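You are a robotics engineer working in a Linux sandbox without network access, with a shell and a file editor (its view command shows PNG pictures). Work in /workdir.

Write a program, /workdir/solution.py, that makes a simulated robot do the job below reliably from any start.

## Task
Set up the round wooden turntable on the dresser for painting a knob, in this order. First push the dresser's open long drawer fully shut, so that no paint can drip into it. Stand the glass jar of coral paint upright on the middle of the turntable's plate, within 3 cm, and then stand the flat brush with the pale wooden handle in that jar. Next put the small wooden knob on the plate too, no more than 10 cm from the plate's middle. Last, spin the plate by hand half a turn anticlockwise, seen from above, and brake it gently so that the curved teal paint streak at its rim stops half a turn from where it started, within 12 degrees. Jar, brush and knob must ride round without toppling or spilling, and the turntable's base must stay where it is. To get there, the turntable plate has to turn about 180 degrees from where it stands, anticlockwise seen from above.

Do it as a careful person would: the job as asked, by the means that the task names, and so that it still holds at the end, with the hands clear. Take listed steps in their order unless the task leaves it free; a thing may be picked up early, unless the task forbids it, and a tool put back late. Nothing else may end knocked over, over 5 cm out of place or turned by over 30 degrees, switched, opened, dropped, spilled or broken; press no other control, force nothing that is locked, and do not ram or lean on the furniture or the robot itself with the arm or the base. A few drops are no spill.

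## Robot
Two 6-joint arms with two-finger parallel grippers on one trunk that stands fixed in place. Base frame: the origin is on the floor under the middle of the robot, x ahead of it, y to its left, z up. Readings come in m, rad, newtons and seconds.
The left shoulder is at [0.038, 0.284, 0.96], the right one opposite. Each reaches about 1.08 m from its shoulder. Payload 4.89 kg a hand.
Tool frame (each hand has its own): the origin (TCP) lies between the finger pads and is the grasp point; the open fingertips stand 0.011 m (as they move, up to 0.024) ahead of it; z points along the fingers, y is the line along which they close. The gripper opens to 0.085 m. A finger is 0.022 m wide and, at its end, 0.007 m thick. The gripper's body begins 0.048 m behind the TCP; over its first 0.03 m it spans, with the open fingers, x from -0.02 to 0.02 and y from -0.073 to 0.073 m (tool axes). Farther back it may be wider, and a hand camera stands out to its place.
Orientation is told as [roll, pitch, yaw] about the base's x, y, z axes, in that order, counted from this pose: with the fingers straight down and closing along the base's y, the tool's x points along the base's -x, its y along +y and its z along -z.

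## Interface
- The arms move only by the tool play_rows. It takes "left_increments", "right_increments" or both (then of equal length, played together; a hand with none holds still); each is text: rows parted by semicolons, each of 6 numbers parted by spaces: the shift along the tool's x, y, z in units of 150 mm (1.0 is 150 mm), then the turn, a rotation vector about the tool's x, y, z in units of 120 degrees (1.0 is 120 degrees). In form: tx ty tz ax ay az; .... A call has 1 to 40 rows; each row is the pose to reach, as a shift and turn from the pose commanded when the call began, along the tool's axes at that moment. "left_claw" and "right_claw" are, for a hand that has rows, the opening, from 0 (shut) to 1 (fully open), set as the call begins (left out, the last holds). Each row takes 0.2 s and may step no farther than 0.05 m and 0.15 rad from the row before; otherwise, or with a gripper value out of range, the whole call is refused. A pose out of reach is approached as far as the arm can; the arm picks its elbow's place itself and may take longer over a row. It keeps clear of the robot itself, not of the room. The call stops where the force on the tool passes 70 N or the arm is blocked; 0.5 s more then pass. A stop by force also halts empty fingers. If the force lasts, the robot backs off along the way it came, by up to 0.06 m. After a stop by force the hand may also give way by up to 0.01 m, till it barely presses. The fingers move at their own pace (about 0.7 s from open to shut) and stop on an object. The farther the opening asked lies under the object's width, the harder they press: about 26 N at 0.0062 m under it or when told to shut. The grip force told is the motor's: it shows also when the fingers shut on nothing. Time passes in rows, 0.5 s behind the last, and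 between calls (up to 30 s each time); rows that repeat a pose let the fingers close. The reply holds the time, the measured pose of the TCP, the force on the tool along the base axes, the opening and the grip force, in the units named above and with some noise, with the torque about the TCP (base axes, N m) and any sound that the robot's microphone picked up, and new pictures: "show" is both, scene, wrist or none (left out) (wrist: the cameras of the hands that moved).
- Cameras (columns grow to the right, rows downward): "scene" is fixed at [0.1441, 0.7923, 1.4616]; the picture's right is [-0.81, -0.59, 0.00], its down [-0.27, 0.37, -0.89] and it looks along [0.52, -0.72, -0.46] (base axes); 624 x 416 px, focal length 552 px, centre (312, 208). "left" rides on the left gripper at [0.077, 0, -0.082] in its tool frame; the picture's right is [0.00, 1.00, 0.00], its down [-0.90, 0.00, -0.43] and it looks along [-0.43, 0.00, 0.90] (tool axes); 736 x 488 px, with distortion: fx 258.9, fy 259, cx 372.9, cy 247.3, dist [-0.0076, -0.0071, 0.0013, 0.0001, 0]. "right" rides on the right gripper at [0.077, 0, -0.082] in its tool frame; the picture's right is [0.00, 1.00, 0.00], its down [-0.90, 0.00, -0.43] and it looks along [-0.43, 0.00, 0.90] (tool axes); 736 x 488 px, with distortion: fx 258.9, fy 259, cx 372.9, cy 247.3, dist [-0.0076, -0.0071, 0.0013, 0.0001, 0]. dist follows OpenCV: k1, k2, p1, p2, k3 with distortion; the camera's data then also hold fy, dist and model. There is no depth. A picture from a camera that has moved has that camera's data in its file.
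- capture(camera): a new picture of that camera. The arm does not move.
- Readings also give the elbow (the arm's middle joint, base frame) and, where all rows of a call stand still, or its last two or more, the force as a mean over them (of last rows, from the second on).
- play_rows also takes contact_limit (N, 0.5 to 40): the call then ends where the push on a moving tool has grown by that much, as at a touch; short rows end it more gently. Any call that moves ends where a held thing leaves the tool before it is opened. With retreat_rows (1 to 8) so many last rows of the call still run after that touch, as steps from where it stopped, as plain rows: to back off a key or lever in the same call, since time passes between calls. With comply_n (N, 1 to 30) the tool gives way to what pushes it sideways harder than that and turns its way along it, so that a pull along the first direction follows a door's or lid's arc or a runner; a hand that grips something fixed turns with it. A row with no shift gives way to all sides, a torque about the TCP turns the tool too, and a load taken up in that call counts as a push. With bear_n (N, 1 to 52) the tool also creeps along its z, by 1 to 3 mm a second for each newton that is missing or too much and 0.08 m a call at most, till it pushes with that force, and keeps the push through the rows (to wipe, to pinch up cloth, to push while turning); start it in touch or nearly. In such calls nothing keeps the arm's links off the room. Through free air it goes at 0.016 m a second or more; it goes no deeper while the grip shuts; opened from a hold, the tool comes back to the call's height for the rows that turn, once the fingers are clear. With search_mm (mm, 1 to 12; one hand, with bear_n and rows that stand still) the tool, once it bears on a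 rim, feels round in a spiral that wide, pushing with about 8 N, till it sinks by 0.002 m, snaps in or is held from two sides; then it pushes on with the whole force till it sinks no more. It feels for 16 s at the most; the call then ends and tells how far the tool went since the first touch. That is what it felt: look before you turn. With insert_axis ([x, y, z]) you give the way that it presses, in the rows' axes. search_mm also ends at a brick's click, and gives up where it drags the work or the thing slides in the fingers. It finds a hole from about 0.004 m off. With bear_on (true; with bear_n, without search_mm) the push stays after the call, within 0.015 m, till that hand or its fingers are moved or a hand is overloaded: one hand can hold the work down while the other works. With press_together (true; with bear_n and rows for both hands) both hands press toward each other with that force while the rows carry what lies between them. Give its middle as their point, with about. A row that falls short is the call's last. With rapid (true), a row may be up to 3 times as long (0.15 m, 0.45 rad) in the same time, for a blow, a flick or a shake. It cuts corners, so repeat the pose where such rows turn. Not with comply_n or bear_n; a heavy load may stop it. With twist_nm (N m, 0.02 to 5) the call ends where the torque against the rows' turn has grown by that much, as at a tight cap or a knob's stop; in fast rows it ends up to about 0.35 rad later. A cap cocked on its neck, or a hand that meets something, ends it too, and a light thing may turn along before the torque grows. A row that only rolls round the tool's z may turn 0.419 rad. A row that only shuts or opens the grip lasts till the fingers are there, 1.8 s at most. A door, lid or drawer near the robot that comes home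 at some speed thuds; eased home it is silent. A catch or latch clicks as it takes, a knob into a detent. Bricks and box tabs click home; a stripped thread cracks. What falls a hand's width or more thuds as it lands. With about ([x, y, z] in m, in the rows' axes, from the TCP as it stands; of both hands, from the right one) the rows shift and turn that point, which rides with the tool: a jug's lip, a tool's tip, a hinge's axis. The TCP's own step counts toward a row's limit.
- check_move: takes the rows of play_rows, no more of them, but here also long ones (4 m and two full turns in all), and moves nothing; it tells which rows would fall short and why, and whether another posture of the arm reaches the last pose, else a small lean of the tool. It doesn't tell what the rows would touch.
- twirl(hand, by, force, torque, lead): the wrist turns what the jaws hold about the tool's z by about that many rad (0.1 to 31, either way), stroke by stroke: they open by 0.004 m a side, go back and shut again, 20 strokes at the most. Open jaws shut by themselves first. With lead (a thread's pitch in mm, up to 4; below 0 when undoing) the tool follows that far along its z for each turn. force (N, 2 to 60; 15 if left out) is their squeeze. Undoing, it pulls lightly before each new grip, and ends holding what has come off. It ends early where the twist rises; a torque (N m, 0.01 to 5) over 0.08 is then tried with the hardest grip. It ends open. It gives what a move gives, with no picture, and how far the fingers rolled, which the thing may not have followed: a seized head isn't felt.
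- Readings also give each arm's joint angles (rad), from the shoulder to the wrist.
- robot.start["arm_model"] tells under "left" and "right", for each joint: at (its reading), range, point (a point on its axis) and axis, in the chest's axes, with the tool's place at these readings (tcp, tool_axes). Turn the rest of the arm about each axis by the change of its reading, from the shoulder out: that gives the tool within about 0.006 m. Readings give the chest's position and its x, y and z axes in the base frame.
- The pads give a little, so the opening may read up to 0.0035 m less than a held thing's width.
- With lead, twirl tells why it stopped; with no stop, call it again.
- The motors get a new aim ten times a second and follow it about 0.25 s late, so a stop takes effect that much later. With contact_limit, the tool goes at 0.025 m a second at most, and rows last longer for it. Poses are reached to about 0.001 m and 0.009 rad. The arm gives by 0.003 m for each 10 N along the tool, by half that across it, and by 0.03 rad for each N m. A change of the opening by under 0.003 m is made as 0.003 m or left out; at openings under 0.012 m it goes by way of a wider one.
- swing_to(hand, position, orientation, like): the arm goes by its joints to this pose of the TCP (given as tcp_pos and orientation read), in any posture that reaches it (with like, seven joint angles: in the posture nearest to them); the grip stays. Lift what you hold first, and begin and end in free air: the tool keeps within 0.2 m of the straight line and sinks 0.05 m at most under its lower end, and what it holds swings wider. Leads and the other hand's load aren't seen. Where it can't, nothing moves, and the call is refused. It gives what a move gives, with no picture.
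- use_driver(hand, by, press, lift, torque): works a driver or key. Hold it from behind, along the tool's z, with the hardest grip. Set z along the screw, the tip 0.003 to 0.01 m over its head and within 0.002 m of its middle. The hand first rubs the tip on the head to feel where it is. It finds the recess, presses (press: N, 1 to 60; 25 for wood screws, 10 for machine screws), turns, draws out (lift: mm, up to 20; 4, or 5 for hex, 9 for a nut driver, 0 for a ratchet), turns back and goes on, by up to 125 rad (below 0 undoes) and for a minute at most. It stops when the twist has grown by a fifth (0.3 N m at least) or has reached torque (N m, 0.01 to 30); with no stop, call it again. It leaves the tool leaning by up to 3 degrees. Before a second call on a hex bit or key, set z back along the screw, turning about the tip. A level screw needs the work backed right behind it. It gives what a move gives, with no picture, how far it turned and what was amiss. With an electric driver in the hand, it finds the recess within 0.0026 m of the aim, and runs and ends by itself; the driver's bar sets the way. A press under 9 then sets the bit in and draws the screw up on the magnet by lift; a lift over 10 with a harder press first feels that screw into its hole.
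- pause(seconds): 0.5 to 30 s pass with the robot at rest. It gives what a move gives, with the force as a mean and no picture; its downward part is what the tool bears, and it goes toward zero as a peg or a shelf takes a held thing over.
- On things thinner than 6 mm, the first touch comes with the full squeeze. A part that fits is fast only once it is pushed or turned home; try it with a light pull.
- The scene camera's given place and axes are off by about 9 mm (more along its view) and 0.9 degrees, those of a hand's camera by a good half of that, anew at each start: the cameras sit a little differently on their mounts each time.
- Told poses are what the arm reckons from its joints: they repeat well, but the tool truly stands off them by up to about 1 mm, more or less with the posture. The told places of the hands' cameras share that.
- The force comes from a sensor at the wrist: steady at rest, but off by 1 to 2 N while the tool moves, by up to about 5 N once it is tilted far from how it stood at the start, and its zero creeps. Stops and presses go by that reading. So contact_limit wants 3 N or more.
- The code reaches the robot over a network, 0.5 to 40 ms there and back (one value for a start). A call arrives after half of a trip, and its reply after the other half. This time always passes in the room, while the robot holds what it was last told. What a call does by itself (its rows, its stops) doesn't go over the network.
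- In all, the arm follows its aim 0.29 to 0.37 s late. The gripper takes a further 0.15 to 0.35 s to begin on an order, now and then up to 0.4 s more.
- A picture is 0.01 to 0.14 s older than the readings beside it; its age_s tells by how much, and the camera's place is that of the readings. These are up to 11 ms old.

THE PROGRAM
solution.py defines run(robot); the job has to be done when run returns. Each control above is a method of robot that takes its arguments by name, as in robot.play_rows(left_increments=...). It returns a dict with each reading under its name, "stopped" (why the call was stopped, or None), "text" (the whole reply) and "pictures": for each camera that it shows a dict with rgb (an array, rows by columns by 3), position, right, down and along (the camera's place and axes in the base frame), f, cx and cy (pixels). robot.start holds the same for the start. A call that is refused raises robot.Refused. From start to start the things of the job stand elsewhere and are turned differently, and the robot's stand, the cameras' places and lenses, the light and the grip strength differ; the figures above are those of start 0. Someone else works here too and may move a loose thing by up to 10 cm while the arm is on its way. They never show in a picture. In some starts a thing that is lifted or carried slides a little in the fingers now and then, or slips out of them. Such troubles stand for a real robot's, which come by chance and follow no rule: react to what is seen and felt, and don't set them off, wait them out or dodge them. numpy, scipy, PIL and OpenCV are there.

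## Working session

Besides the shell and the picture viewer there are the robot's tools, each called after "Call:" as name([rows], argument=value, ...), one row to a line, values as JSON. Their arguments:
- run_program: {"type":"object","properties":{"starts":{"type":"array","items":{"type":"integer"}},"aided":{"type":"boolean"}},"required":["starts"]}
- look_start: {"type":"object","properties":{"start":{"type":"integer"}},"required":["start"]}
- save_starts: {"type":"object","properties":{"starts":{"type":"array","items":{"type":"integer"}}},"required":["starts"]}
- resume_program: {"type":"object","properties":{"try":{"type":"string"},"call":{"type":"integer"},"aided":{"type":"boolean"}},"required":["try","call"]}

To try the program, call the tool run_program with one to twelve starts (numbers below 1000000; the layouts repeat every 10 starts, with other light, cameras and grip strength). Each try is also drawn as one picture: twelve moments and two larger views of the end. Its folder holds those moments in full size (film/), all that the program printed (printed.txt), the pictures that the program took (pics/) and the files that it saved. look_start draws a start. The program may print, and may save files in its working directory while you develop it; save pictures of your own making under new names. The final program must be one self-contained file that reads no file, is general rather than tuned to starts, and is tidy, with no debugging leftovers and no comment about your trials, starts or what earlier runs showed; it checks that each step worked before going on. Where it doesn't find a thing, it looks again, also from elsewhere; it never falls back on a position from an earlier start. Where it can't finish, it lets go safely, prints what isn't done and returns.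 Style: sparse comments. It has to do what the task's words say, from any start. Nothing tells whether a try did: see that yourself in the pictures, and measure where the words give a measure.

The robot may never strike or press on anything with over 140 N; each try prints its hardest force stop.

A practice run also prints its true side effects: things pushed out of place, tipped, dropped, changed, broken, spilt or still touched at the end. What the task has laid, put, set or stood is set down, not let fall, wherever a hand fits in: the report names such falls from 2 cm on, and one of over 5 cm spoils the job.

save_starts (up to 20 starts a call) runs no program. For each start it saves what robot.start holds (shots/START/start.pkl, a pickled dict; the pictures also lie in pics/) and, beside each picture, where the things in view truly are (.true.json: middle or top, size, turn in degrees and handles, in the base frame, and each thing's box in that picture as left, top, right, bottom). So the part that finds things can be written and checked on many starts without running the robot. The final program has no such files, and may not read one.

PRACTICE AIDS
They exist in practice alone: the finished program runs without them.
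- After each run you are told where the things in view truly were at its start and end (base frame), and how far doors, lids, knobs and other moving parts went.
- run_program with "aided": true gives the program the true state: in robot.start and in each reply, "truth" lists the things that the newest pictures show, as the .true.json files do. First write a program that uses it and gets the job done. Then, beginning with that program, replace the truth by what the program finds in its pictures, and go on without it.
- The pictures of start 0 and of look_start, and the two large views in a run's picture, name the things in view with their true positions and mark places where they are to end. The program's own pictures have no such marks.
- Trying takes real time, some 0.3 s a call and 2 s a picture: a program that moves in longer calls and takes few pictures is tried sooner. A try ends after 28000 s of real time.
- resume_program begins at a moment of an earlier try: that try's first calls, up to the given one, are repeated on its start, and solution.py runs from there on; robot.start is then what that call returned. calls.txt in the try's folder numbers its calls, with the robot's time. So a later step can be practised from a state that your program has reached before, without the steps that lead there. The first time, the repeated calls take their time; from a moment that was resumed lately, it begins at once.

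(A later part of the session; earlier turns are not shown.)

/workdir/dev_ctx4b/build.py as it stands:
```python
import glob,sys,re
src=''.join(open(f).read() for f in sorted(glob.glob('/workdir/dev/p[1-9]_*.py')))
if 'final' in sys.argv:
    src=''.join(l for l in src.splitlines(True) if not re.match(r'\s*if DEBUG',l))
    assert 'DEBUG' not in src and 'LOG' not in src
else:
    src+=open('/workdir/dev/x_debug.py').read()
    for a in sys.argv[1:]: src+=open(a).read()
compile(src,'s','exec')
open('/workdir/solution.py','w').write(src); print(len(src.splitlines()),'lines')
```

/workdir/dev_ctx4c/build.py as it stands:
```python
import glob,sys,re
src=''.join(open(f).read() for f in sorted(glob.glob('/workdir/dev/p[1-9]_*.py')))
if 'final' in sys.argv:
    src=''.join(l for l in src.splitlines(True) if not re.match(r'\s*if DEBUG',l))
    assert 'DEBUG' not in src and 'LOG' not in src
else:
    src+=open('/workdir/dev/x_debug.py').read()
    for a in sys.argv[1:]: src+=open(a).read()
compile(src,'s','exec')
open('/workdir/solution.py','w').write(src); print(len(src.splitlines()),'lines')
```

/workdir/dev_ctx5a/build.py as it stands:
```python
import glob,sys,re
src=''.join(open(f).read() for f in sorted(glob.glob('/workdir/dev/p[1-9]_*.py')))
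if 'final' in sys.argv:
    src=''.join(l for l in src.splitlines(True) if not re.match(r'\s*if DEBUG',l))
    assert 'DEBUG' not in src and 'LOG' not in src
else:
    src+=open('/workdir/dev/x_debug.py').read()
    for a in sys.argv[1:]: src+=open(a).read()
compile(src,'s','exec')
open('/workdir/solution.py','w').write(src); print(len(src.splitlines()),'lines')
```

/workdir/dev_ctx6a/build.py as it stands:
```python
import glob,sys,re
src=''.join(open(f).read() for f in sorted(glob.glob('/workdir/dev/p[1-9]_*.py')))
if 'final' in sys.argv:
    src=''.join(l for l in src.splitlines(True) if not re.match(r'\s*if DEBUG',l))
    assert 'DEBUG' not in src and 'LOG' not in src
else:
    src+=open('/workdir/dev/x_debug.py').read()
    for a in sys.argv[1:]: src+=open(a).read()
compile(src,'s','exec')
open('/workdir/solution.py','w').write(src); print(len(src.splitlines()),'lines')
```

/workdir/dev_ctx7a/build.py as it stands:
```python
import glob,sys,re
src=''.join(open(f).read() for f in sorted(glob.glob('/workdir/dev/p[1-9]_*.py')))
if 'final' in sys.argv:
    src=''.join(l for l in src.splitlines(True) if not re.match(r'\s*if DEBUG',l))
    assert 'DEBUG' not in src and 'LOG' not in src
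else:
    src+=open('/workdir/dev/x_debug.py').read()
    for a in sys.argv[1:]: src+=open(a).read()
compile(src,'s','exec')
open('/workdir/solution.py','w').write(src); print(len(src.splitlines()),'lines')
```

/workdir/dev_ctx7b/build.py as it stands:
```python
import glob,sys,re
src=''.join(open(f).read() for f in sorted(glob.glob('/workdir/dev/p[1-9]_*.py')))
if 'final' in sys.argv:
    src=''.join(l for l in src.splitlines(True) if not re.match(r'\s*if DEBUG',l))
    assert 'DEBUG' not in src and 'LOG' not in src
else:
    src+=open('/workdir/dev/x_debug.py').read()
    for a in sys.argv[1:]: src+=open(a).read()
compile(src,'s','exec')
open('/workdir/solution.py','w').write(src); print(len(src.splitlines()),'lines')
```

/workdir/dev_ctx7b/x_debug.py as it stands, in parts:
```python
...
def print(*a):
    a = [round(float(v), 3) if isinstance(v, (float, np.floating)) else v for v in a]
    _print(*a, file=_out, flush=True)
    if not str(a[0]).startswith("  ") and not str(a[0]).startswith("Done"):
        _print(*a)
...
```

View /workdir/runs/024_start340/film.png

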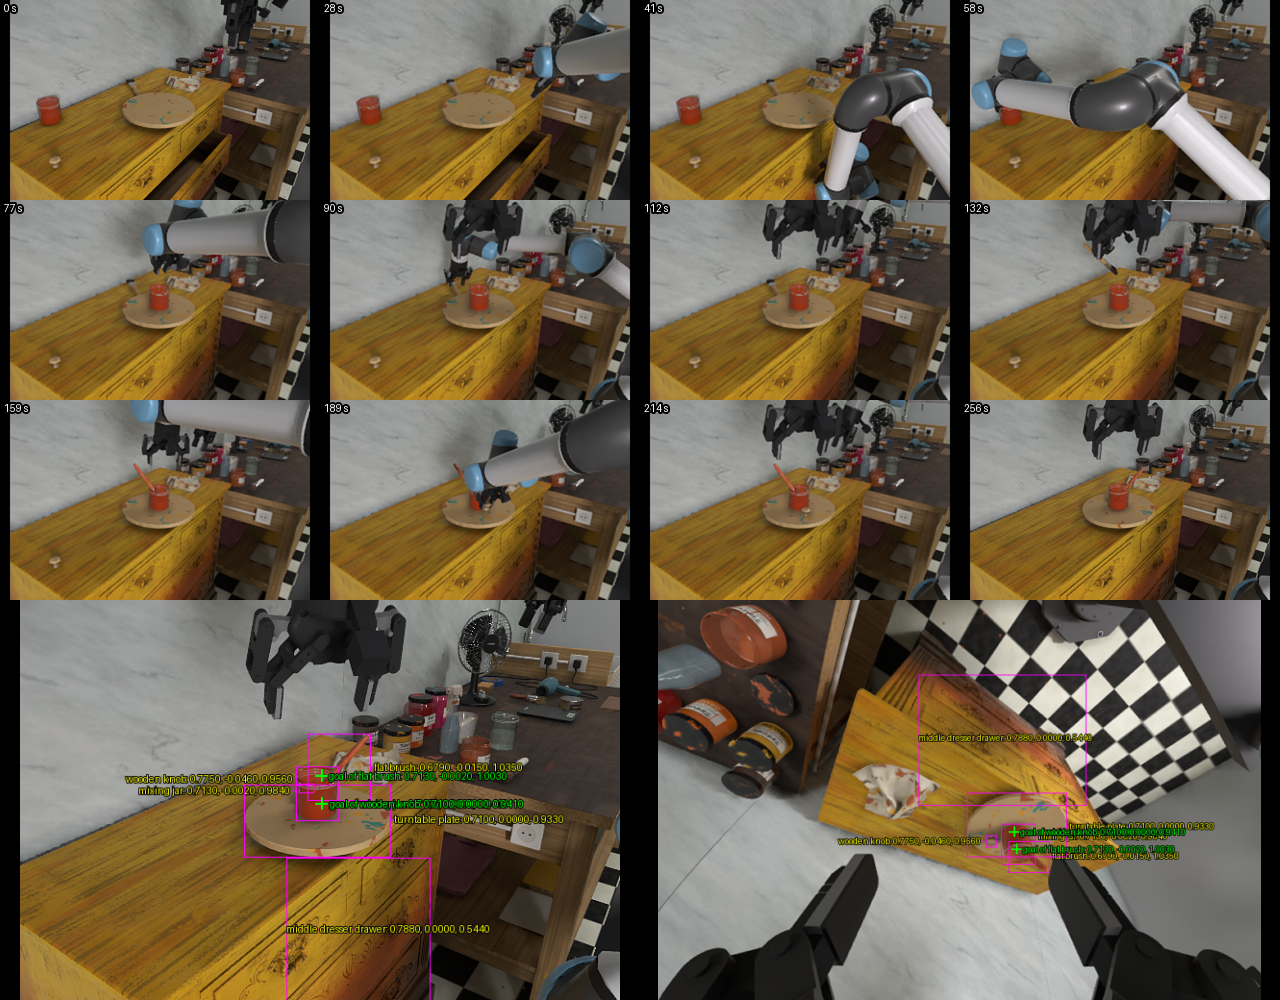

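Call:
run_program(starts=[71230,82341,93452,104563,215674,326785,437896,548907,659018,760129])

```text
start 71230: the program ran to its end; ended at 222 s after 125 calls; force stops 0; side effects: none; picture: runs/025_start71230/film.png
truly, at the start (base frame, m): middle dresser drawer middle [0.688, 0.0, 0.544], slid to 0.1 (shut 0.0, open 0.3); mixing jar middle [1.026, 0.295, 0.948], turned 147.0 degrees; turntable top [0.71, 0.0, 0.941], turned -90.0 degrees; flat brush middle [0.97, -0.151, 0.913], turned -37.0 degrees; wooden knob middle [0.769, 0.457, 0.92], turned -159.0 degrees; turntable plate middle [0.71, 0.0, 0.933], turned to -0.0 degrees (shut 0.0, open 360.0)
truly, at the end (base frame, m): middle dresser drawer middle [0.788, 0.0, 0.544], slid to -0.0 (shut 0.0, open 0.3); mixing jar middle [0.71, -0.002, 0.984], turned -64.0 degrees; turntable top [0.71, 0.0, 0.941], turned 91.0 degrees; flat brush middle [0.676, -0.015, 1.034], turned 21.0 degrees; wooden knob middle [0.775, -0.043, 0.956], turned -14.0 degrees; turntable plate middle [0.71, 0.0, 0.933], turned to 181.3 degrees (shut 0.0, open 360.0)
truly, parts that move: middle dresser drawer slides from 0 (shut) to 300 (open) mm: 100 at the start, -0 to 100 on the way, -0 at the end; turntable plate turns from 0 (shut) to 360 (open) degrees: -0 at the start, -0 to 181.4 on the way, 181.3 at the end; left top drawer pull turns from 0 (shut) to 100 (open) degrees: 0 at the start, 0 to 0 on the way, 0 at the end; right top drawer pull turns from 0 (shut) to 100 (open) degrees: 0 at the start, 0 to 0 on the way, 0 at the end; left top dresser drawer slides from 0 (shut) to 300 (open) mm: 0 at the start, 0 to 0 on the way, 0 at the end; right top dresser drawer slides from 0 (shut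) to 300 (open) mm: 0 at the start, 0 to 0 on the way, 0 at the end; right middle drawer pull turns from 0 (shut) to 100 (open) degrees: 0 at the start, 0 to 0 on the way, 0 at the end
Done: look over the dresser
Done: shut the drawer
Done: stand the jar on the plate
Done: stand the brush in the jar
Done: put the knob on the plate
Done: spin the plate half a turn
Done: see that jar, brush and knob still stand

start 82341: the program ran to its end; ended at 376 s after 157 calls; force stops 0; side effects: none; picture: runs/025_start82341/film.png
truly, at the start (base frame, m): middle dresser drawer middle [0.688, -0.05, 0.544], slid to 0.1 (shut 0.0, open 0.3); mixing jar middle [0.947, 0.307, 0.948], turned 175.0 degrees; turntable top [0.71, -0.05, 0.941], turned -90.0 degrees; flat brush middle [0.902, -0.049, 0.913], turned -71.0 degrees; wooden knob middle [0.887, 0.108, 0.92], turned -32.0 degrees; turntable plate middle [0.71, -0.05, 0.933], turned to -0.0 degrees (shut 0.0, open 360.0)
truly, at the end (base frame, m): middle dresser drawer middle [0.788, -0.05, 0.544], slid to -0.0 (shut 0.0, open 0.3); mixing jar middle [0.709, -0.051, 0.984], turned -35.0 degrees; turntable top [0.71, -0.05, 0.941], turned 89.0 degrees; flat brush middle [0.678, -0.071, 1.035], turned 32.0 degrees; wooden knob middle [0.771, -0.098, 0.956], turned 132.0 degrees; turntable plate middle [0.71, -0.05, 0.933], turned to 179.2 degrees (shut 0.0, open 360.0)
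truly, parts that move: middle dresser drawer slides from 0 (shut) to 300 (open) mm: 100 at the start, -0 to 100 on the way, -0 at the end; turntable plate turns from 0 (shut) to 360 (open) degrees: -0 at the start, -0 to 179.2 on the way, 179.2 at the end; left top drawer pull turns from 0 (shut) to 100 (open) degrees: 0 at the start, 0 to 0 on the way, 0 at the end; right top drawer pull turns from 0 (shut) to 100 (open) degrees: 0 at the start, 0 to 0 on the way, 0 at the end; left top dresser drawer slides from 0 (shut) to 300 (open) mm: 0 at the start, 0 to 0 on the way, 0 at the end; right top dresser drawer slides from 0 (shut) to 300 (open) mm: 0 at the start, 0 to 0 on the way, 0 at the end; right middle drawer pull turns from 0 (shut) to 100 (open) degrees: 0 at the start, 0 to 0 on the way, 0 at the end; left middle drawer pull turns from 0 (shut) to 100 (open) degrees: 0 at the start, 0 to 0 on the way, 0 at the end
Done: look over the dresser
Done: shut the drawer
Done: stand the jar on the plate
Done: stand the brush in the jar
Done: put the knob on the plate
Done: spin the plate half a turn
Done: see that jar, brush and knob still stand

start 93452: the program ran to its end; ended at 238 s after 125 calls; force stops 0; side effects: none; picture: runs/025_start93452/film.png
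truly, at the start (base frame, m): middle dresser drawer middle [0.738, 0.0, 0.544], slid to 0.1 (shut 0.0, open 0.3); mixing jar middle [0.871, 0.457, 0.948], turned -95.0 degrees; turntable top [0.76, 0.0, 0.941], turned -90.0 degrees; flat brush middle [0.87, -0.179, 0.913], turned -16.0 degrees; wooden knob middle [0.684, 0.327, 0.92], turned -23.0 degrees; turntable plate middle [0.76, 0.0, 0.933], turned to -0.0 degrees (shut 0.0, open 360.0)
truly, at the end (base frame, m): middle dresser drawer middle [0.838, 0.0, 0.544], slid to -0.0 (shut 0.0, open 0.3); mixing jar middle [0.76, 0.0, 0.984], turned 53.0 degrees; turntable top [0.76, 0.0, 0.941], turned 91.0 degrees; flat brush middle [0.731, -0.022, 1.034], turned 36.0 degrees; wooden knob middle [0.829, -0.039, 0.956], turned 135.0 degrees; turntable plate middle [0.76, 0.0, 0.933], turned to 180.8 degrees (shut 0.0, open 360.0)
truly, parts that move: middle dresser drawer slides from 0 (shut) to 300 (open) mm: 100 at the start, -0 to 100 on the way, -0 at the end; turntable plate turns from 0 (shut) to 360 (open) degrees: -0 at the start, -0.6 to 180.8 on the way, 180.8 at the end; right top drawer pull turns from 0 (shut) to 100 (open) degrees: 0 at the start, 0 to 0 on the way, 0 at the end; left top drawer pull turns from 0 (shut) to 100 (open) degrees: 0 at the start, 0 to 0 on the way, 0 at the end; right top dresser drawer slides from 0 (shut) to 300 (open) mm: 0 at the start, 0 to 0 on the way, 0 at the end; left top dresser drawer slides from 0 (shut) to 300 (open) mm: 0 at the start, 0 to 0 on the way, 0 at the end; left middle drawer pull turns from 0 (shut) to 100 (open) degrees: 0 at the start, 0 to 0 on the way, 0 at the end; right middle drawer pull turns from 0 (shut) to 100 (open) degrees: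 0 at the start, 0 to 0 on the way, 0 at the end
Done: look over the dresser
Done: shut the drawer
Done: stand the jar on the plate
Done: stand the brush in the jar
Done: put the knob on the plate
Done: spin the plate half a turn
Done: see that jar, brush and knob still stand

start 104563: the program ran to its end; ended at 260 s after 130 calls; force stops 0; side effects: wooden knob tipped; wooden knob on the floor; picture: runs/025_start104563/film.png
truly, at the start (base frame, m): middle dresser drawer middle [0.738, 0.0, 0.544], slid to 0.1 (shut 0.0, open 0.3); mixing jar middle [0.833, 0.479, 0.948], turned 74.0 degrees; turntable top [0.76, 0.0, 0.941], turned -90.0 degrees; flat brush middle [0.812, -0.23, 0.913], turned 0.0 degrees; wooden knob middle [0.755, 0.226, 0.92], turned 65.0 degrees; turntable plate middle [0.76, 0.0, 0.933], turned to -0.0 degrees (shut 0.0, open 360.0)
truly, at the end (base frame, m): middle dresser drawer middle [0.838, 0.0, 0.544], slid to -0.0 (shut 0.0, open 0.3); mixing jar middle [0.761, 0.001, 0.984], turned 39.0 degrees; turntable top [0.76, 0.0, 0.941], turned -90.0 degrees; flat brush middle [0.791, 0.022, 1.034], turned -144.0 degrees; wooden knob middle [0.592, 0.398, 0.015], turned -128.0 degrees; turntable plate middle [0.76, 0.0, 0.933], turned to 0.5 degrees (shut 0.0, open 360.0)
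truly, parts that move: middle dresser drawer slides from 0 (shut) to 300 (open) mm: 100 at the start, -0 to 100 on the way, -0 at the end; turntable plate turns from 0 (shut) to 360 (open) degrees: -0 at the start, -0 to 0.5 on the way, 0.5 at the end; right top drawer pull turns from 0 (shut) to 100 (open) degrees: 0 at the start, 0 to 0 on the way, 0 at the end; left top drawer pull turns from 0 (shut) to 100 (open) degrees: 0 at the start, 0 to 0 on the way, 0 at the end; right top dresser drawer slides from 0 (shut) to 300 (open) mm: 0 at the start, 0 to 0 on the way, 0 at the end; left top dresser drawer slides from 0 (shut) to 300 (open) mm: 0 at the start, 0 to 0 on the way, 0 at the end; left middle drawer pull turns from 0 (shut) to 100 (open) degrees: 0 at the start, 0 to 0 on the way, 0 at the end; right middle drawer pull turns from 0 (shut) to 100 (open) degrees: 0 at the start, 0 to 0 on the way, 0 at the end
Done: look over the dresser
Done: shut the drawer
Done: stand the jar on the plate
Done: stand the brush in the jar
Trying again: the knob slipped out of the fingers.
Stopped: the knob is nowhere to be seen. Not done: put the knob on the plate; spin the plate half a turn; see that jar, brush and knob still stand.

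start 215674: the program ran to its end; ended at 228 s after 126 calls; force stops 0; side effects: none; picture: runs/025_start215674/film.png
truly, at the start (base frame, m): middle dresser drawer middle [0.688, 0.05, 0.544], slid to 0.1 (shut 0.0, open 0.3); mixing jar middle [0.674, 0.35, 0.948], turned 131.0 degrees; turntable top [0.71, 0.05, 0.941], turned -90.0 degrees; flat brush middle [0.713, -0.146, 0.913], turned 0.0 degrees; wooden knob middle [0.745, 0.509, 0.92], turned -63.0 degrees; turntable plate middle [0.71, 0.05, 0.933], turned to -0.0 degrees (shut 0.0, open 360.0)
truly, at the end (base frame, m): middle dresser drawer middle [0.788, 0.05, 0.544], slid to -0.0 (shut 0.0, open 0.3); mixing jar middle [0.709, 0.05, 0.984], turned -72.0 degrees; turntable top [0.71, 0.05, 0.941], turned 90.0 degrees; flat brush middle [0.678, 0.07, 1.035], turned -36.0 degrees; wooden knob middle [0.778, 0.011, 0.956], turned 79.0 degrees; turntable plate middle [0.71, 0.05, 0.933], turned to 179.6 degrees (shut 0.0, open 360.0)
truly, parts that move: middle dresser drawer slides from 0 (shut) to 300 (open) mm: 100 at the start, -0 to 100 on the way, -0 at the end; turntable plate turns from 0 (shut) to 360 (open) degrees: -0 at the start, -0 to 179.9 on the way, 179.6 at the end; right top drawer pull turns from 0 (shut) to 100 (open) degrees: 0 at the start, 0 to 0 on the way, 0 at the end; left top drawer pull turns from 0 (shut) to 100 (open) degrees: 0 at the start, 0 to 0 on the way, 0 at the end; right top dresser drawer slides from 0 (shut) to 300 (open) mm: 0 at the start, 0 to 0 on the way, 0 at the end; left top dresser drawer slides from 0 (shut) to 300 (open) mm: 0 at the start, 0 to 0 on the way, 0 at the end; left middle drawer pull turns from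 0 (shut) to 100 (open) degrees: 0 at the start, 0 to 0 on the way, 0 at the end; right middle drawer pull turns from 0 (shut) to 100 (open) degrees: 0 at the start, 0 to 0 on the way, 0 at the end
Done: look over the dresser
Done: shut the drawer
Done: stand the jar on the plate
Done: stand the brush in the jar
Done: put the knob on the plate
Done: spin the plate half a turn
Done: see that jar, brush and knob still stand

start 326785: the program ran to its end; ended at 262 s after 140 calls; force stops 0; side effects: none; picture: runs/025_start326785/film.png
truly, at the start (base frame, m): middle dresser drawer middle [0.738, 0.0, 0.544], slid to 0.1 (shut 0.0, open 0.3); mixing jar middle [1.046, 0.356, 0.948], turned 51.0 degrees; turntable top [0.76, 0.0, 0.941], turned -90.0 degrees; flat brush middle [0.998, -0.147, 0.913], turned 163.0 degrees; wooden knob middle [0.764, 0.272, 0.92], turned 82.0 degrees; turntable plate middle [0.76, 0.0, 0.933], turned to -0.0 degrees (shut 0.0, open 360.0)
truly, at the end (base frame, m): middle dresser drawer middle [0.838, 0.0, 0.544], slid to -0.0 (shut 0.0, open 0.3); mixing jar middle [0.762, -0.003, 0.984], turned -161.0 degrees; turntable top [0.76, 0.0, 0.941], turned 90.0 degrees; flat brush middle [0.729, 0.013, 1.035], turned -25.0 degrees; wooden knob middle [0.827, -0.042, 0.956], turned -117.0 degrees; turntable plate middle [0.76, 0.0, 0.933], turned to 180.4 degrees (shut 0.0, open 360.0)
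truly, parts that move: middle dresser drawer slides from 0 (shut) to 300 (open) mm: 100 at the start, -0 to 100 on the way, -0 at the end; turntable plate turns from 0 (shut) to 360 (open) degrees: -0 at the start, -0 to 180.4 on the way, 180.4 at the end; left top drawer pull turns from 0 (shut) to 100 (open) degrees: 0 at the start, 0 to 0 on the way, 0 at the end; right top drawer pull turns from 0 (shut) to 100 (open) degrees: 0 at the start, 0 to 0 on the way, 0 at the end; left top dresser drawer slides from 0 (shut) to 300 (open) mm: 0 at the start, 0 to 0 on the way, 0 at the end; right top dresser drawer slides from 0 (shut) to 300 (open) mm: 0 at the start, 0 to 0 on the way, 0 at the end; right middle drawer pull turns from 0 (shut) to 100 (open) degrees: 0 at the start, 0 to 0 on the way, 0 at the end; left middle drawer pull turns from 0 (shut) to 100 (open) degrees: 0 at the start, 0 to 0 on the way, 0 at the end
Done: look over the dresser
Done: shut the drawer
Done: stand the jar on the plate
Done: stand the brush in the jar
Done: put the knob on the plate
Done: spin the plate half a turn
Done: see that jar, brush and knob still stand

start 437896: the program ran to its end; ended at 261 s after 145 calls; force stops 0; side effects: none; picture: runs/025_start437896/film.png
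truly, at the start (base frame, m): middle dresser drawer middle [0.638, 0.0, 0.544], slid to 0.1 (shut 0.0, open 0.3); mixing jar middle [0.803, 0.405, 0.948], turned 0.0 degrees; turntable top [0.66, 0.0, 0.941], turned -90.0 degrees; flat brush middle [0.836, -0.059, 0.913], turned -99.0 degrees; wooden knob middle [0.783, 0.316, 0.92], turned 74.0 degrees; turntable plate middle [0.66, 0.0, 0.933], turned to -0.0 degrees (shut 0.0, open 360.0)
truly, at the end (base frame, m): middle dresser drawer middle [0.738, 0.0, 0.544], slid to -0.0 (shut 0.0, open 0.3); mixing jar middle [0.656, 0.001, 0.984], turned 147.0 degrees; turntable top [0.66, 0.0, 0.941], turned 89.0 degrees; flat brush middle [0.627, -0.022, 1.034], turned 38.0 degrees; wooden knob middle [0.722, -0.049, 0.956], turned -130.0 degrees; turntable plate middle [0.66, 0.0, 0.933], turned to 179.2 degrees (shut 0.0, open 360.0)
truly, parts that move: middle dresser drawer slides from 0 (shut) to 300 (open) mm: 100 at the start, -0 to 100 on the way, -0 at the end; turntable plate turns from 0 (shut) to 360 (open) degrees: -0 at the start, -0 to 179.2 on the way, 179.2 at the end; right top drawer pull turns from 0 (shut) to 100 (open) degrees: 0 at the start, 0 to 0 on the way, 0 at the end; left top drawer pull turns from 0 (shut) to 100 (open) degrees: 0 at the start, 0 to 0 on the way, 0 at the end; right top dresser drawer slides from 0 (shut) to 300 (open) mm: 0 at the start, 0 to 0 on the way, 0 at the end; left top dresser drawer slides from 0 (shut) to 300 (open) mm: 0 at the start, 0 to 0 on the way, 0 at the end; right middle drawer pull turns from 0 (shut) to 100 (open) degrees: 0 at the start, 0 to 0 on the way, 0 at the end; left middle drawer pull turns from 0 (shut) to 100 (open) degrees: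 0 at the start, 0 to 0 on the way, 0 at the end
Done: look over the dresser
Done: shut the drawer
Done: stand the jar on the plate
Done: stand the brush in the jar
Done: put the knob on the plate
Done: spin the plate half a turn
Done: see that jar, brush and knob still stand

start 548907: the program ran to its end; ended at 232 s after 124 calls; force stops 0; side effects: none; picture: runs/025_start548907/film.png
truly, at the start (base frame, m): middle dresser drawer middle [0.638, 0.0, 0.544], slid to 0.1 (shut 0.0, open 0.3); mixing jar middle [0.973, 0.345, 0.948], turned 10.0 degrees; turntable top [0.66, 0.0, 0.941], turned -90.0 degrees; flat brush middle [0.825, -0.138, 0.913], turned 94.0 degrees; wooden knob middle [0.895, 0.436, 0.92], turned -37.0 degrees; turntable plate middle [0.66, 0.0, 0.933], turned to -0.0 degrees (shut 0.0, open 360.0)
truly, at the end (base frame, m): middle dresser drawer middle [0.738, 0.0, 0.544], slid to -0.0 (shut 0.0, open 0.3); mixing jar middle [0.66, -0.001, 0.984], turned -173.0 degrees; turntable top [0.66, 0.0, 0.941], turned 90.0 degrees; flat brush middle [0.624, -0.007, 1.034], turned 8.0 degrees; wooden knob middle [0.725, -0.045, 0.956], turned 107.0 degrees; turntable plate middle [0.66, 0.0, 0.933], turned to 180.1 degrees (shut 0.0, open 360.0)
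truly, parts that move: middle dresser drawer slides from 0 (shut) to 300 (open) mm: 100 at the start, -0 to 100 on the way, -0 at the end; turntable plate turns from 0 (shut) to 360 (open) degrees: -0 at the start, -0.7 to 180.1 on the way, 180.1 at the end; left top drawer pull turns from 0 (shut) to 100 (open) degrees: 0 at the start, 0 to 0 on the way, 0 at the end; right top drawer pull turns from 0 (shut) to 100 (open) degrees: 0 at the start, 0 to 0 on the way, 0 at the end; left top dresser drawer slides from 0 (shut) to 300 (open) mm: 0 at the start, 0 to 0 on the way, 0 at the end; right top dresser drawer slides from 0 (shut) to 300 (open) mm: 0 at the start, 0 to 0 on the way, 0 at the end; right middle drawer pull turns from 0 (shut) to 100 (open) degrees: 0 at the start, 0 to 0 on the way, 0 at the end; left middle drawer pull turns from 0 (shut) to 100 (open) degrees: 0 at the start, 0 to 0 on the way, 0 at the end
Done: look over the dresser
Done: shut the drawer
Done: stand the jar on the plate
Done: stand the brush in the jar
Done: put the knob on the plate
Done: spin the plate half a turn
Done: see that jar, brush and knob still stand

start 659018: the program ran to its end; ended at 248 s after 130 calls; force stops 0; side effects: wooden knob tipped; wooden knob on the floor; picture: runs/025_start659018/film.png
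truly, at the start (base frame, m): middle dresser drawer middle [0.638, 0.0, 0.544], slid to 0.1 (shut 0.0, open 0.3); mixing jar middle [0.705, 0.398, 0.948], turned 122.0 degrees; turntable top [0.66, 0.0, 0.941], turned -90.0 degrees; flat brush middle [0.721, -0.185, 0.913], turned 174.0 degrees; wooden knob middle [0.61, 0.43, 0.92], turned 19.0 degrees; turntable plate middle [0.66, 0.0, 0.933], turned to -0.0 degrees (shut 0.0, open 360.0)
truly, at the end (base frame, m): middle dresser drawer middle [0.738, 0.0, 0.544], slid to -0.0 (shut 0.0, open 0.3); mixing jar middle [0.661, -0.001, 0.984], turned 90.0 degrees; turntable top [0.66, 0.0, 0.941], turned -89.0 degrees; flat brush middle [0.697, 0.006, 1.034], turned -169.0 degrees; turntable plate middle [0.66, 0.0, 0.933], turned to 0.7 degrees (shut 0.0, open 360.0)
truly, parts that move: middle dresser drawer slides from 0 (shut) to 300 (open) mm: 100 at the start, -0 to 100 on the way, -0 at the end; turntable plate turns from 0 (shut) to 360 (open) degrees: -0 at the start, -0 to 0.7 on the way, 0.7 at the end; left top drawer pull turns from 0 (shut) to 100 (open) degrees: 0 at the start, 0 to 0 on the way, 0 at the end; right top drawer pull turns from 0 (shut) to 100 (open) degrees: 0 at the start, 0 to 0 on the way, 0 at the end; left top dresser drawer slides from 0 (shut) to 300 (open) mm: 0 at the start, 0 to 0 on the way, 0 at the end; right top dresser drawer slides from 0 (shut) to 300 (open) mm: 0 at the start, 0 to 0 on the way, 0 at the end; right middle drawer pull turns from 0 (shut) to 100 (open) degrees: 0 at the start, 0 to 0 on the way, 0 at the end; left middle drawer pull turns from 0 (shut) to 100 (open) degrees: 0 at the start, 0 to 0 on the way, 0 at the end
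Done: look over the dresser
Done: shut the drawer
Done: stand the jar on the plate
Done: stand the brush in the jar
Trying again: the knob slipped out of the fingers.
Stopped: the knob is nowhere to be seen. Not done: put the knob on the plate; spin the plate half a turn; see that jar, brush and knob still stand.

start 760129: the program ran to its end; ended at 228 s after 129 calls; force stops 0; side effects: none; picture: runs/025_start760129/film.png
truly, at the start (base frame, m): middle dresser drawer middle [0.688, 0.0, 0.544], slid to 0.1 (shut 0.0, open 0.3); mixing jar middle [0.805, 0.236, 0.948], turned -132.0 degrees; turntable top [0.71, 0.0, 0.941], turned -90.0 degrees; flat brush middle [0.768, -0.227, 0.913], turned -9.0 degrees; wooden knob middle [0.643, 0.463, 0.92], turned 59.0 degrees; turntable plate middle [0.71, 0.0, 0.933], turned to -0.0 degrees (shut 0.0, open 360.0)
truly, at the end (base frame, m): middle dresser drawer middle [0.788, 0.0, 0.544], slid to -0.0 (shut 0.0, open 0.3); mixing jar middle [0.709, -0.002, 0.984], turned 27.0 degrees; turntable top [0.71, 0.0, 0.941], turned 89.0 degrees; flat brush middle [0.681, 0.021, 1.034], turned -41.0 degrees; wooden knob middle [0.776, -0.046, 0.956], turned -159.0 degrees; turntable plate middle [0.71, 0.0, 0.933], turned to 179.0 degrees (shut 0.0, open 360.0)
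truly, parts that move: middle dresser drawer slides from 0 (shut) to 300 (open) mm: 100 at the start, -0 to 100 on the way, -0 at the end; turntable plate turns from 0 (shut) to 360 (open) degrees: -0 at the start, -0 to 179.3 on the way, 179 at the end; left top drawer pull turns from 0 (shut) to 100 (open) degrees: 0 at the start, 0 to 0 on the way, 0 at the end; right top drawer pull turns from 0 (shut) to 100 (open) degrees: 0 at the start, 0 to 0 on the way, 0 at the end; left top dresser drawer slides from 0 (shut) to 300 (open) mm: 0 at the start, 0 to 0 on the way, 0 at the end; right top dresser drawer slides from 0 (shut) to 300 (open) mm: 0 at the start, 0 to 0 on the way, 0 at the end; right middle drawer pull turns from 0 (shut) to 100 (open) degrees: 0 at the start, 0 to 0 on the way, 0 at the end; left middle drawer pull turns from 0 (shut) to 100 (open) degrees: 0 at the start, 0 to 0 on the way, 0 at the end
Done: look over the dresser
Done: shut the drawer
Done: stand the jar on the plate
Done: stand the brush in the jar
Done: put the knob on the plate
Done: spin the plate half a turn
Done: see that jar, brush and knob still stand
```

```bash
cd /workdir/runs; for s in 104563 659018; do sed -n '72,96p' 025_start$s/calls.txt | tr '\n' ';'; echo; ls 025_start$s/film 025_start$s/pics | tr '\n' ' '; echo; done; cd ../dev; python3 build.py
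```

```text
72 141.0 s play_rows;73 142.3 s play_rows;74 145.0 s play_rows;75 150.6 s play_rows;76 150.6 s capture;77 153.4 s play_rows;78 153.4 s capture;79 156.8 s play_rows;80 158.7 s play_rows;81 158.7 s capture;82 160.5 s play_rows;83 160.6 s capture;84 161.8 s play_rows;85 164.9 s play_rows;86 167.1 s play_rows;87 168.4 s play_rows;88 170.2 s play_rows;89 171.7 s play_rows;90 173.2 s play_rows;91 174.9 s play_rows;92 174.9 s capture;93 177.7 s play_rows;94 177.7 s capture;95 180.5 s play_rows;96 180.5 s capture;
025_start104563/film: 00_0s.png 01_28s.png 02_41s.png 03_61s.png 04_80s.png 05_100s.png 06_118s.png 07_141s.png 08_167s.png 09_200s.png 10_225s.png 11_260s.png  025_start104563/pics: 000_left.json 000_left.png 000_right.json 000_right.png 000_scene.json 000_scene.png 002_left.json 002_left.png 003_right.json 003_right.png 005_left.json 005_left.png 006_right.json 006_right.png 009_left.json 009_left.png 010_right.json 010_right.png 012_left.json 012_left.png 013_right.json 013_right.png 015_left.json 015_left.png 016_right.json 016_right.png 036_left.json 036_left.png 037_right.json 037_right.png 040_left.json 040_left.png 042_left.json 042_left.png 059_left.json 059_left.png 062_right.json 062_right.png 066_right.json 066_right.png 068_right.json 068_right.png 079_left.json 079_left.png 085_left.json 085_left.png 096_right.json 096_right.png 098_left.json 098_left.png 102_left.json 102_left.png 104_left.json 104_left.png 114_left.json 114_left.png 117_right.json 117_right.png 119_left.json 119_left.png 121_right.json 121_right.png 123_left.json 123_left.png 126_left.json 126_left.png 128_right.json 128_right.png 130_left.json 130_left.png 133_right.json 133_right.png 135_left.json 135_left.png 137_right.json 137_right.png 140_left.json 140_left.png 142_right.json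 142_right.png 144_left.json 144_left.png 147_right.json 147_right.png 149_left.json 149_left.png 151_right.json 151_right.png 154_left.json 154_left.png 156_right.json 156_right.png 
72 127.6 s play_rows;73 130.3 s play_rows;74 134.8 s play_rows;75 134.8 s capture;76 137.2 s play_rows;77 137.2 s capture;78 141.3 s play_rows;79 143.8 s play_rows;80 143.8 s capture;81 145.9 s play_rows;82 145.9 s capture;83 147.5 s play_rows;84 150.5 s play_rows;85 152.0 s play_rows;86 156.8 s play_rows;87 158.3 s play_rows;88 160.2 s play_rows;89 161.6 s play_rows;90 163.0 s play_rows;91 164.7 s play_rows;92 164.7 s capture;93 167.2 s play_rows;94 167.2 s capture;95 169.9 s play_rows;96 169.9 s capture;
025_start659018/film: 00_0s.png 01_27s.png 02_39s.png 03_57s.png 04_74s.png 05_87s.png 06_110s.png 07_126s.png 08_152s.png 09_182s.png 10_207s.png 11_248s.png  025_start659018/pics: 000_left.json 000_left.png 000_right.json 000_right.png 000_scene.json 000_scene.png 002_left.json 002_left.png 003_right.json 003_right.png 005_left.json 005_left.png 006_right.json 006_right.png 009_left.json 009_left.png 010_right.json 010_right.png 012_left.json 012_left.png 013_right.json 013_right.png 015_left.json 015_left.png 016_right.json 016_right.png 035_left.json 035_left.png 036_right.json 036_right.png 040_left.json 040_left.png 042_left.json 042_left.png 059_left.json 059_left.png 062_right.json 062_right.png 066_right.json 066_right.png 068_right.json 068_right.png 077_left.json 077_left.png 083_left.json 083_left.png 094_right.json 094_right.png 096_left.json 096_left.png 100_left.json 100_left.png 102_left.json 102_left.png 114_left.json 114_left.png 116_right.json 116_right.png 119_right.json 119_right.png 121_right.json 121_right.png 123_left.json 123_left.png 125_left.json 125_left.png 128_right.json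 128_right.png 130_left.json 130_left.png 132_right.json 132_right.png 135_left.json 135_left.png 137_right.json 137_right.png 139_left.json 139_left.png 142_right.json 142_right.png 144_left.json 144_left.png 146_right.json 146_right.png 149_left.json 149_left.png 151_right.json 151_right.png 153_left.json 153_left.png 156_right.json 156_right.png 
1924 lines
```

View /workdir/runs/025_start104563/film.png

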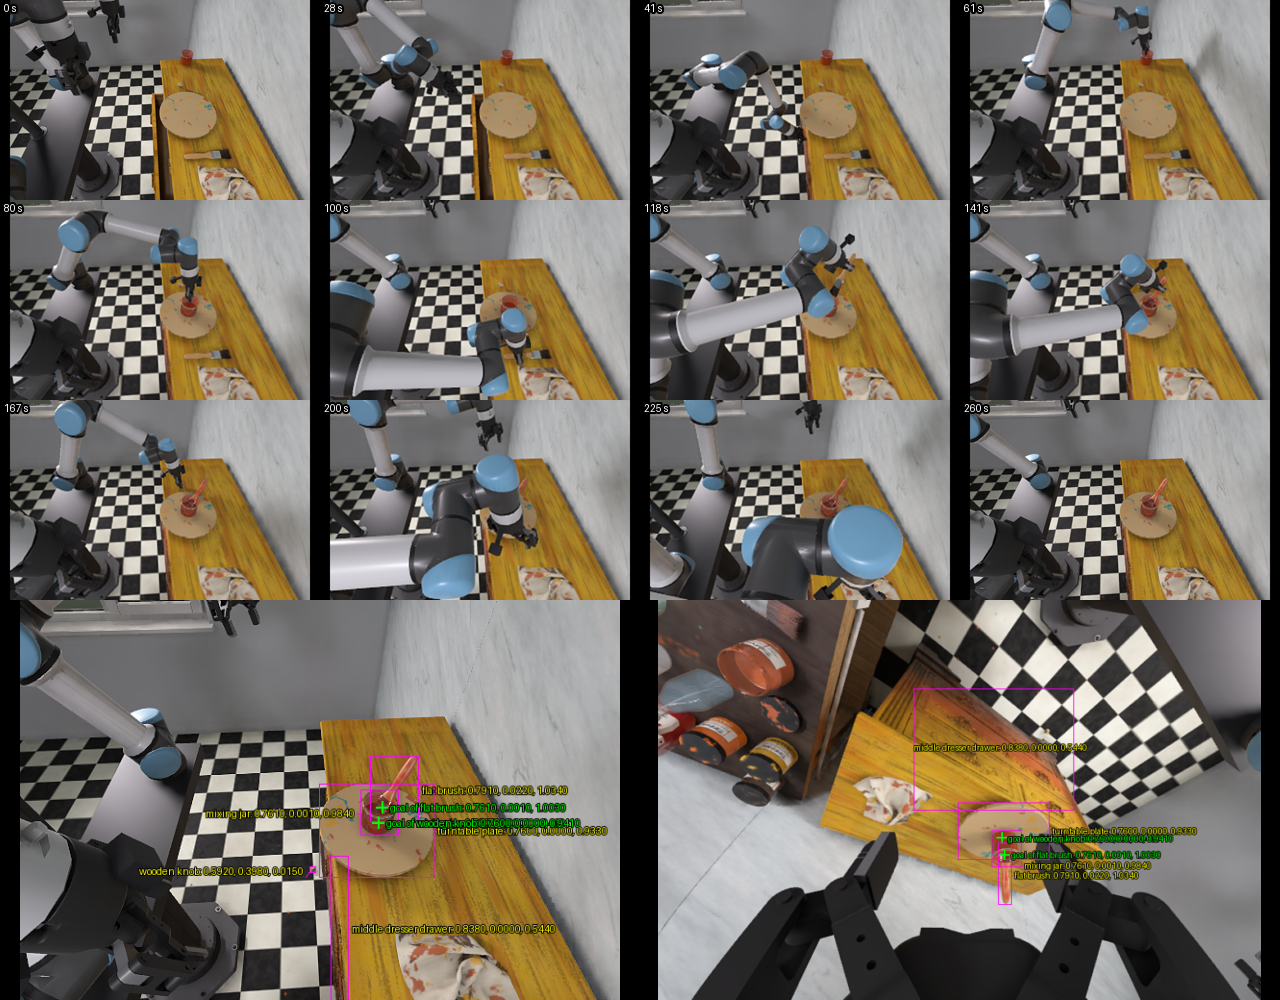

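Call:
run_program(starts=[104563,659018], aided=true)

```text
start 104563: the program ran to its end; ended at 229 s after 126 calls; force stops 0; side effects: none; picture: runs/026_start104563/film.png
truly, at the start (base frame, m): middle dresser drawer middle [0.738, 0.0, 0.544], slid to 0.1 (shut 0.0, open 0.3); mixing jar middle [0.833, 0.479, 0.948], turned 74.0 degrees; turntable top [0.76, 0.0, 0.941], turned -90.0 degrees; flat brush middle [0.812, -0.23, 0.913], turned 0.0 degrees; wooden knob middle [0.755, 0.226, 0.92], turned 65.0 degrees; turntable plate middle [0.76, 0.0, 0.933], turned to -0.0 degrees (shut 0.0, open 360.0)
truly, at the end (base frame, m): middle dresser drawer middle [0.838, 0.0, 0.544], slid to -0.0 (shut 0.0, open 0.3); mixing jar middle [0.759, -0.001, 0.984], turned -140.0 degrees; turntable top [0.76, 0.0, 0.941], turned 91.0 degrees; flat brush middle [0.73, -0.023, 1.034], turned 36.0 degrees; wooden knob middle [0.83, -0.04, 0.956], turned -130.0 degrees; turntable plate middle [0.76, 0.0, 0.933], turned to 180.9 degrees (shut 0.0, open 360.0)
truly, parts that move: middle dresser drawer slides from 0 (shut) to 300 (open) mm: 100 at the start, -0 to 100 on the way, -0 at the end; turntable plate turns from 0 (shut) to 360 (open) degrees: -0 at the start, -0 to 181 on the way, 180.9 at the end; right top drawer pull turns from 0 (shut) to 100 (open) degrees: 0 at the start, 0 to 0 on the way, 0 at the end; left top drawer pull turns from 0 (shut) to 100 (open) degrees: 0 at the start, 0 to 0 on the way, 0 at the end; right top dresser drawer slides from 0 (shut) to 300 (open) mm: 0 at the start, 0 to 0 on the way, 0 at the end; left top dresser drawer slides from 0 (shut) to 300 (open) mm: 0 at the start, 0 to 0 on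 the way, 0 at the end; left middle drawer pull turns from 0 (shut) to 100 (open) degrees: 0 at the start, 0 to 0 on the way, 0 at the end; right middle drawer pull turns from 0 (shut) to 100 (open) degrees: 0 at the start, 0 to 0 on the way, 0 at the end

start 659018: the program ran to its end; ended at 214 s after 123 calls; force stops 0; side effects: none; picture: runs/026_start659018/film.png
truly, at the start (base frame, m): middle dresser drawer middle [0.638, 0.0, 0.544], slid to 0.1 (shut 0.0, open 0.3); mixing jar middle [0.705, 0.398, 0.948], turned 122.0 degrees; turntable top [0.66, 0.0, 0.941], turned -90.0 degrees; flat brush middle [0.721, -0.185, 0.913], turned 174.0 degrees; wooden knob middle [0.61, 0.43, 0.92], turned 19.0 degrees; turntable plate middle [0.66, 0.0, 0.933], turned to -0.0 degrees (shut 0.0, open 360.0)
truly, at the end (base frame, m): middle dresser drawer middle [0.738, 0.0, 0.544], slid to -0.0 (shut 0.0, open 0.3); mixing jar middle [0.659, 0.0, 0.984], turned -92.0 degrees; turntable top [0.66, 0.0, 0.941], turned 89.0 degrees; flat brush middle [0.623, -0.006, 1.034], turned 9.0 degrees; wooden knob middle [0.724, -0.045, 0.956], turned 162.0 degrees; turntable plate middle [0.66, 0.0, 0.933], turned to 179.3 degrees (shut 0.0, open 360.0)
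truly, parts that move: middle dresser drawer slides from 0 (shut) to 300 (open) mm: 100 at the start, -0 to 100 on the way, -0 at the end; turntable plate turns from 0 (shut) to 360 (open) degrees: -0 at the start, -0 to 179.3 on the way, 179.3 at the end; left top drawer pull turns from 0 (shut) to 100 (open) degrees: 0 at the start, 0 to 0 on the way, 0 at the end; right top drawer pull turns from 0 (shut) to 100 (open) degrees: 0 at the start, 0 to 0 on the way, 0 at the end; left top dresser drawer slides from 0 (shut) to 300 (open) mm: 0 at the start, 0 to 0 on the way, 0 at the end; right top dresser drawer slides from 0 (shut) to 300 (open) mm: 0 at the start, 0 to 0 on the way, 0 at the end; left middle drawer pull turns from 0 (shut) to 100 (open) degrees: 0 at the start, 0 to 0 on the way, 0 at the end; right middle drawer pull turns from 0 (shut) to 100 (open) degrees: 0 at the start, 0 to 0 on the way, 0 at the end
```

```bash
cd /workdir && cat > solution.py <<'E'
def run(robot):
    s = robot.start
    print({k: s[k] for k in ("time", "stopped", "left_tcp_pos", "left_orientation", "left_opening", "left_contact_force") if k in s})
    print([l for l in s.get("text", "").splitlines() if "sound" in l or "stopped" in l])
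    for i in range(5):
        for camera in ("scene", "left"):
            r = robot.capture(camera=camera)
            print(i, camera, [(t["centre"], t.get("tilt")) for t in r.get("truth") or [] if t["name"] == "wooden knob"])
        if i:
            r = robot.pause(seconds=0.5)
            print(r["time"], [l for l in r["text"].splitlines() if "sound" in l])
E
```

```text
(no output)
```

Call:
resume_program(try="025_start104563", call=88, aided=true)

```text
start 104563: the program ran to its end; ended at 175 s after 14 calls; force stops 0; side effects: wooden knob tipped; wooden knob on the floor; picture: runs/027_start104563/film.png
truly, at the start (base frame, m): middle dresser drawer middle [0.738, 0.0, 0.544], slid to 0.1 (shut 0.0, open 0.3); mixing jar middle [0.833, 0.479, 0.948], turned 74.0 degrees; turntable top [0.76, 0.0, 0.941], turned -90.0 degrees; flat brush middle [0.812, -0.23, 0.913], turned 0.0 degrees; wooden knob middle [0.755, 0.226, 0.92], turned 65.0 degrees; turntable plate middle [0.76, 0.0, 0.933], turned to -0.0 degrees (shut 0.0, open 360.0)
truly, at the end (base frame, m): middle dresser drawer middle [0.838, 0.0, 0.544], slid to -0.0 (shut 0.0, open 0.3); mixing jar middle [0.761, 0.001, 0.984], turned 39.0 degrees; turntable top [0.76, 0.0, 0.941], turned -90.0 degrees; flat brush middle [0.791, 0.022, 1.034], turned -144.0 degrees; wooden knob middle [0.592, 0.398, 0.015], turned -128.0 degrees; turntable plate middle [0.76, 0.0, 0.933], turned to 0.5 degrees (shut 0.0, open 360.0); left top drawer pull middle [0.653, 0.22, 0.759], turned to 0.0 degrees (shut 0.0, open 100.0); left top dresser drawer middle [0.848, 0.22, 0.755], slid to 0.0 (shut 0.0, open 0.3)
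truly, parts that move: middle dresser drawer slides from 0 (shut) to 300 (open) mm: 100 at the start, -0 to 100 on the way, -0 at the end; turntable plate turns from 0 (shut) to 360 (open) degrees: -0 at the start, -0 to 0.5 on the way, 0.5 at the end; right top drawer pull turns from 0 (shut) to 100 (open) degrees: 0 at the start, 0 to 0 on the way, 0 at the end; left top drawer pull turns from 0 (shut) to 100 (open) degrees: 0 at the start, 0 to 0 on the way, 0 at the end; right top dresser drawer slides from 0 (shut) to 300 (open) mm: 0 at the start, 0 to 0 on the way, 0 at the end; left top dresser drawer slides from 0 (shut) to 300 (open) mm: 0 at the start, 0 to 0 on the way, 0 at the end; left middle drawer pull turns from 0 (shut) to 100 (open) degrees: 0 at the start, 0 to 0 on the way, 0 at the end; right middle drawer pull turns from 0 (shut) to 100 (open) degrees: 0 at the start, 0 to 0 on the way, 0 at the end
{'time': 170.2, 'stopped': 'stopped in row 4 (left hand): the held thing left the tool; the commanded pose is now the measured one', 'left_tcp_pos': [0.7447, 0.2035, 0.99], 'left_orientation': [0.004, -0.349, -0.133], 'left_opening': 0.0, 'left_contact_force': [0.0, -0.3, -0.9]}
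['stopped in row 4 (left hand): the held thing left the tool; the commanded pose is now the measured one']
0 scene [([0.639, 0.213, 0.912], 37)]
0 left [([0.625, 0.213, 0.897], 12)]
1 scene [([0.617, 0.214, 0.878], 41)]
1 left [([0.604, 0.214, 0.84], 80)]
171.3 []
2 scene [([0.588, 0.393, 0.019], 147)]
2 left [([0.593, 0.402, 0.019], 170)]
172.4 []
3 scene [([0.592, 0.398, 0.015], 180)]
3 left [([0.592, 0.398, 0.015], 180)]
173.6 []
4 scene [([0.592, 0.398, 0.015], 180)]
4 left [([0.592, 0.398, 0.015], 180)]
174.6 []
```

Call:
resume_program(try="025_start659018", call=88, aided=true)

```text
start 659018: the program ran to its end; ended at 164 s after 14 calls; force stops 0; side effects: wooden knob tipped; wooden knob on the floor; picture: runs/028_start659018/film.png
truly, at the start (base frame, m): middle dresser drawer middle [0.638, 0.0, 0.544], slid to 0.1 (shut 0.0, open 0.3); mixing jar middle [0.705, 0.398, 0.948], turned 122.0 degrees; turntable top [0.66, 0.0, 0.941], turned -90.0 degrees; flat brush middle [0.721, -0.185, 0.913], turned 174.0 degrees; wooden knob middle [0.61, 0.43, 0.92], turned 19.0 degrees; turntable plate middle [0.66, 0.0, 0.933], turned to -0.0 degrees (shut 0.0, open 360.0)
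truly, at the end (base frame, m): middle dresser drawer middle [0.738, 0.0, 0.544], slid to -0.0 (shut 0.0, open 0.3); mixing jar middle [0.661, -0.001, 0.984], turned 90.0 degrees; turntable top [0.66, 0.0, 0.941], turned -89.0 degrees; flat brush middle [0.697, 0.006, 1.034], turned -169.0 degrees; turntable plate middle [0.66, 0.0, 0.933], turned to 0.7 degrees (shut 0.0, open 360.0); left top drawer pull middle [0.553, 0.22, 0.759], turned to 0.0 degrees (shut 0.0, open 100.0); left top dresser drawer middle [0.748, 0.22, 0.755], slid to 0.0 (shut 0.0, open 0.3); right top drawer pull middle [0.553, -0.22, 0.759], turned to 0.0 degrees (shut 0.0, open 100.0); right top dresser drawer middle [0.748, -0.22, 0.755], slid to 0.0 (shut 0.0, open 0.3)
truly, parts that move: middle dresser drawer slides from 0 (shut) to 300 (open) mm: 100 at the start, -0 to 100 on the way, -0 at the end; turntable plate turns from 0 (shut) to 360 (open) degrees: -0 at the start, -0 to 0.7 on the way, 0.7 at the end; left top drawer pull turns from 0 (shut) to 100 (open) degrees: 0 at the start, 0 to 0 on the way, 0 at the end; right top drawer pull turns from 0 (shut) to 100 (open) degrees: 0 at the start, 0 to 0 on the way, 0 at the end; left top dresser drawer slides from 0 (shut) to 300 (open) mm: 0 at the start, 0 to 0 on the way, 0 at the end; right top dresser drawer slides from 0 (shut) to 300 (open) mm: 0 at the start, 0 to 0 on the way, 0 at the end; right middle drawer pull turns from 0 (shut) to 100 (open) degrees: 0 at the start, 0 to 0 on the way, 0 at the end; left middle drawer pull turns from 0 (shut) to 100 (open) degrees: 0 at the start, 0 to 0 on the way, 0 at the end
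{'time': 160.2, 'stopped': 'stopped in row 7 (left hand): the held thing left the tool; the commanded pose is now the measured one', 'left_tcp_pos': [0.5956, 0.1185, 0.9885], 'left_orientation': [0.007, -0.349, -0.316], 'left_opening': 0.0, 'left_contact_force': [1.1, 1.3, -0.7]}
['stopped in row 7 (left hand): the held thing left the tool; the commanded pose is now the measured one']
0 scene [([0.475, 0.155, 0.647], 99)]
0 left [([0.472, 0.155, 0.622], 86)]
1 scene [([0.467, 0.155, 0.571], 61)]
1 left [([0.465, 0.156, 0.544], 49)]
161.2 []
2 scene [([-0.436, 0.492, 0.04], 56)]
2 left [([-0.438, 0.494, 0.037], 65)]
162.2 []
3 scene [([-0.502, 0.534, 0.014], 72)]
3 left [([-0.502, 0.534, 0.014], 72)]
163.3 []
4 scene [([-0.502, 0.534, 0.014], 72)]
4 left [([-0.502, 0.534, 0.014], 72)]
164.3 []
```

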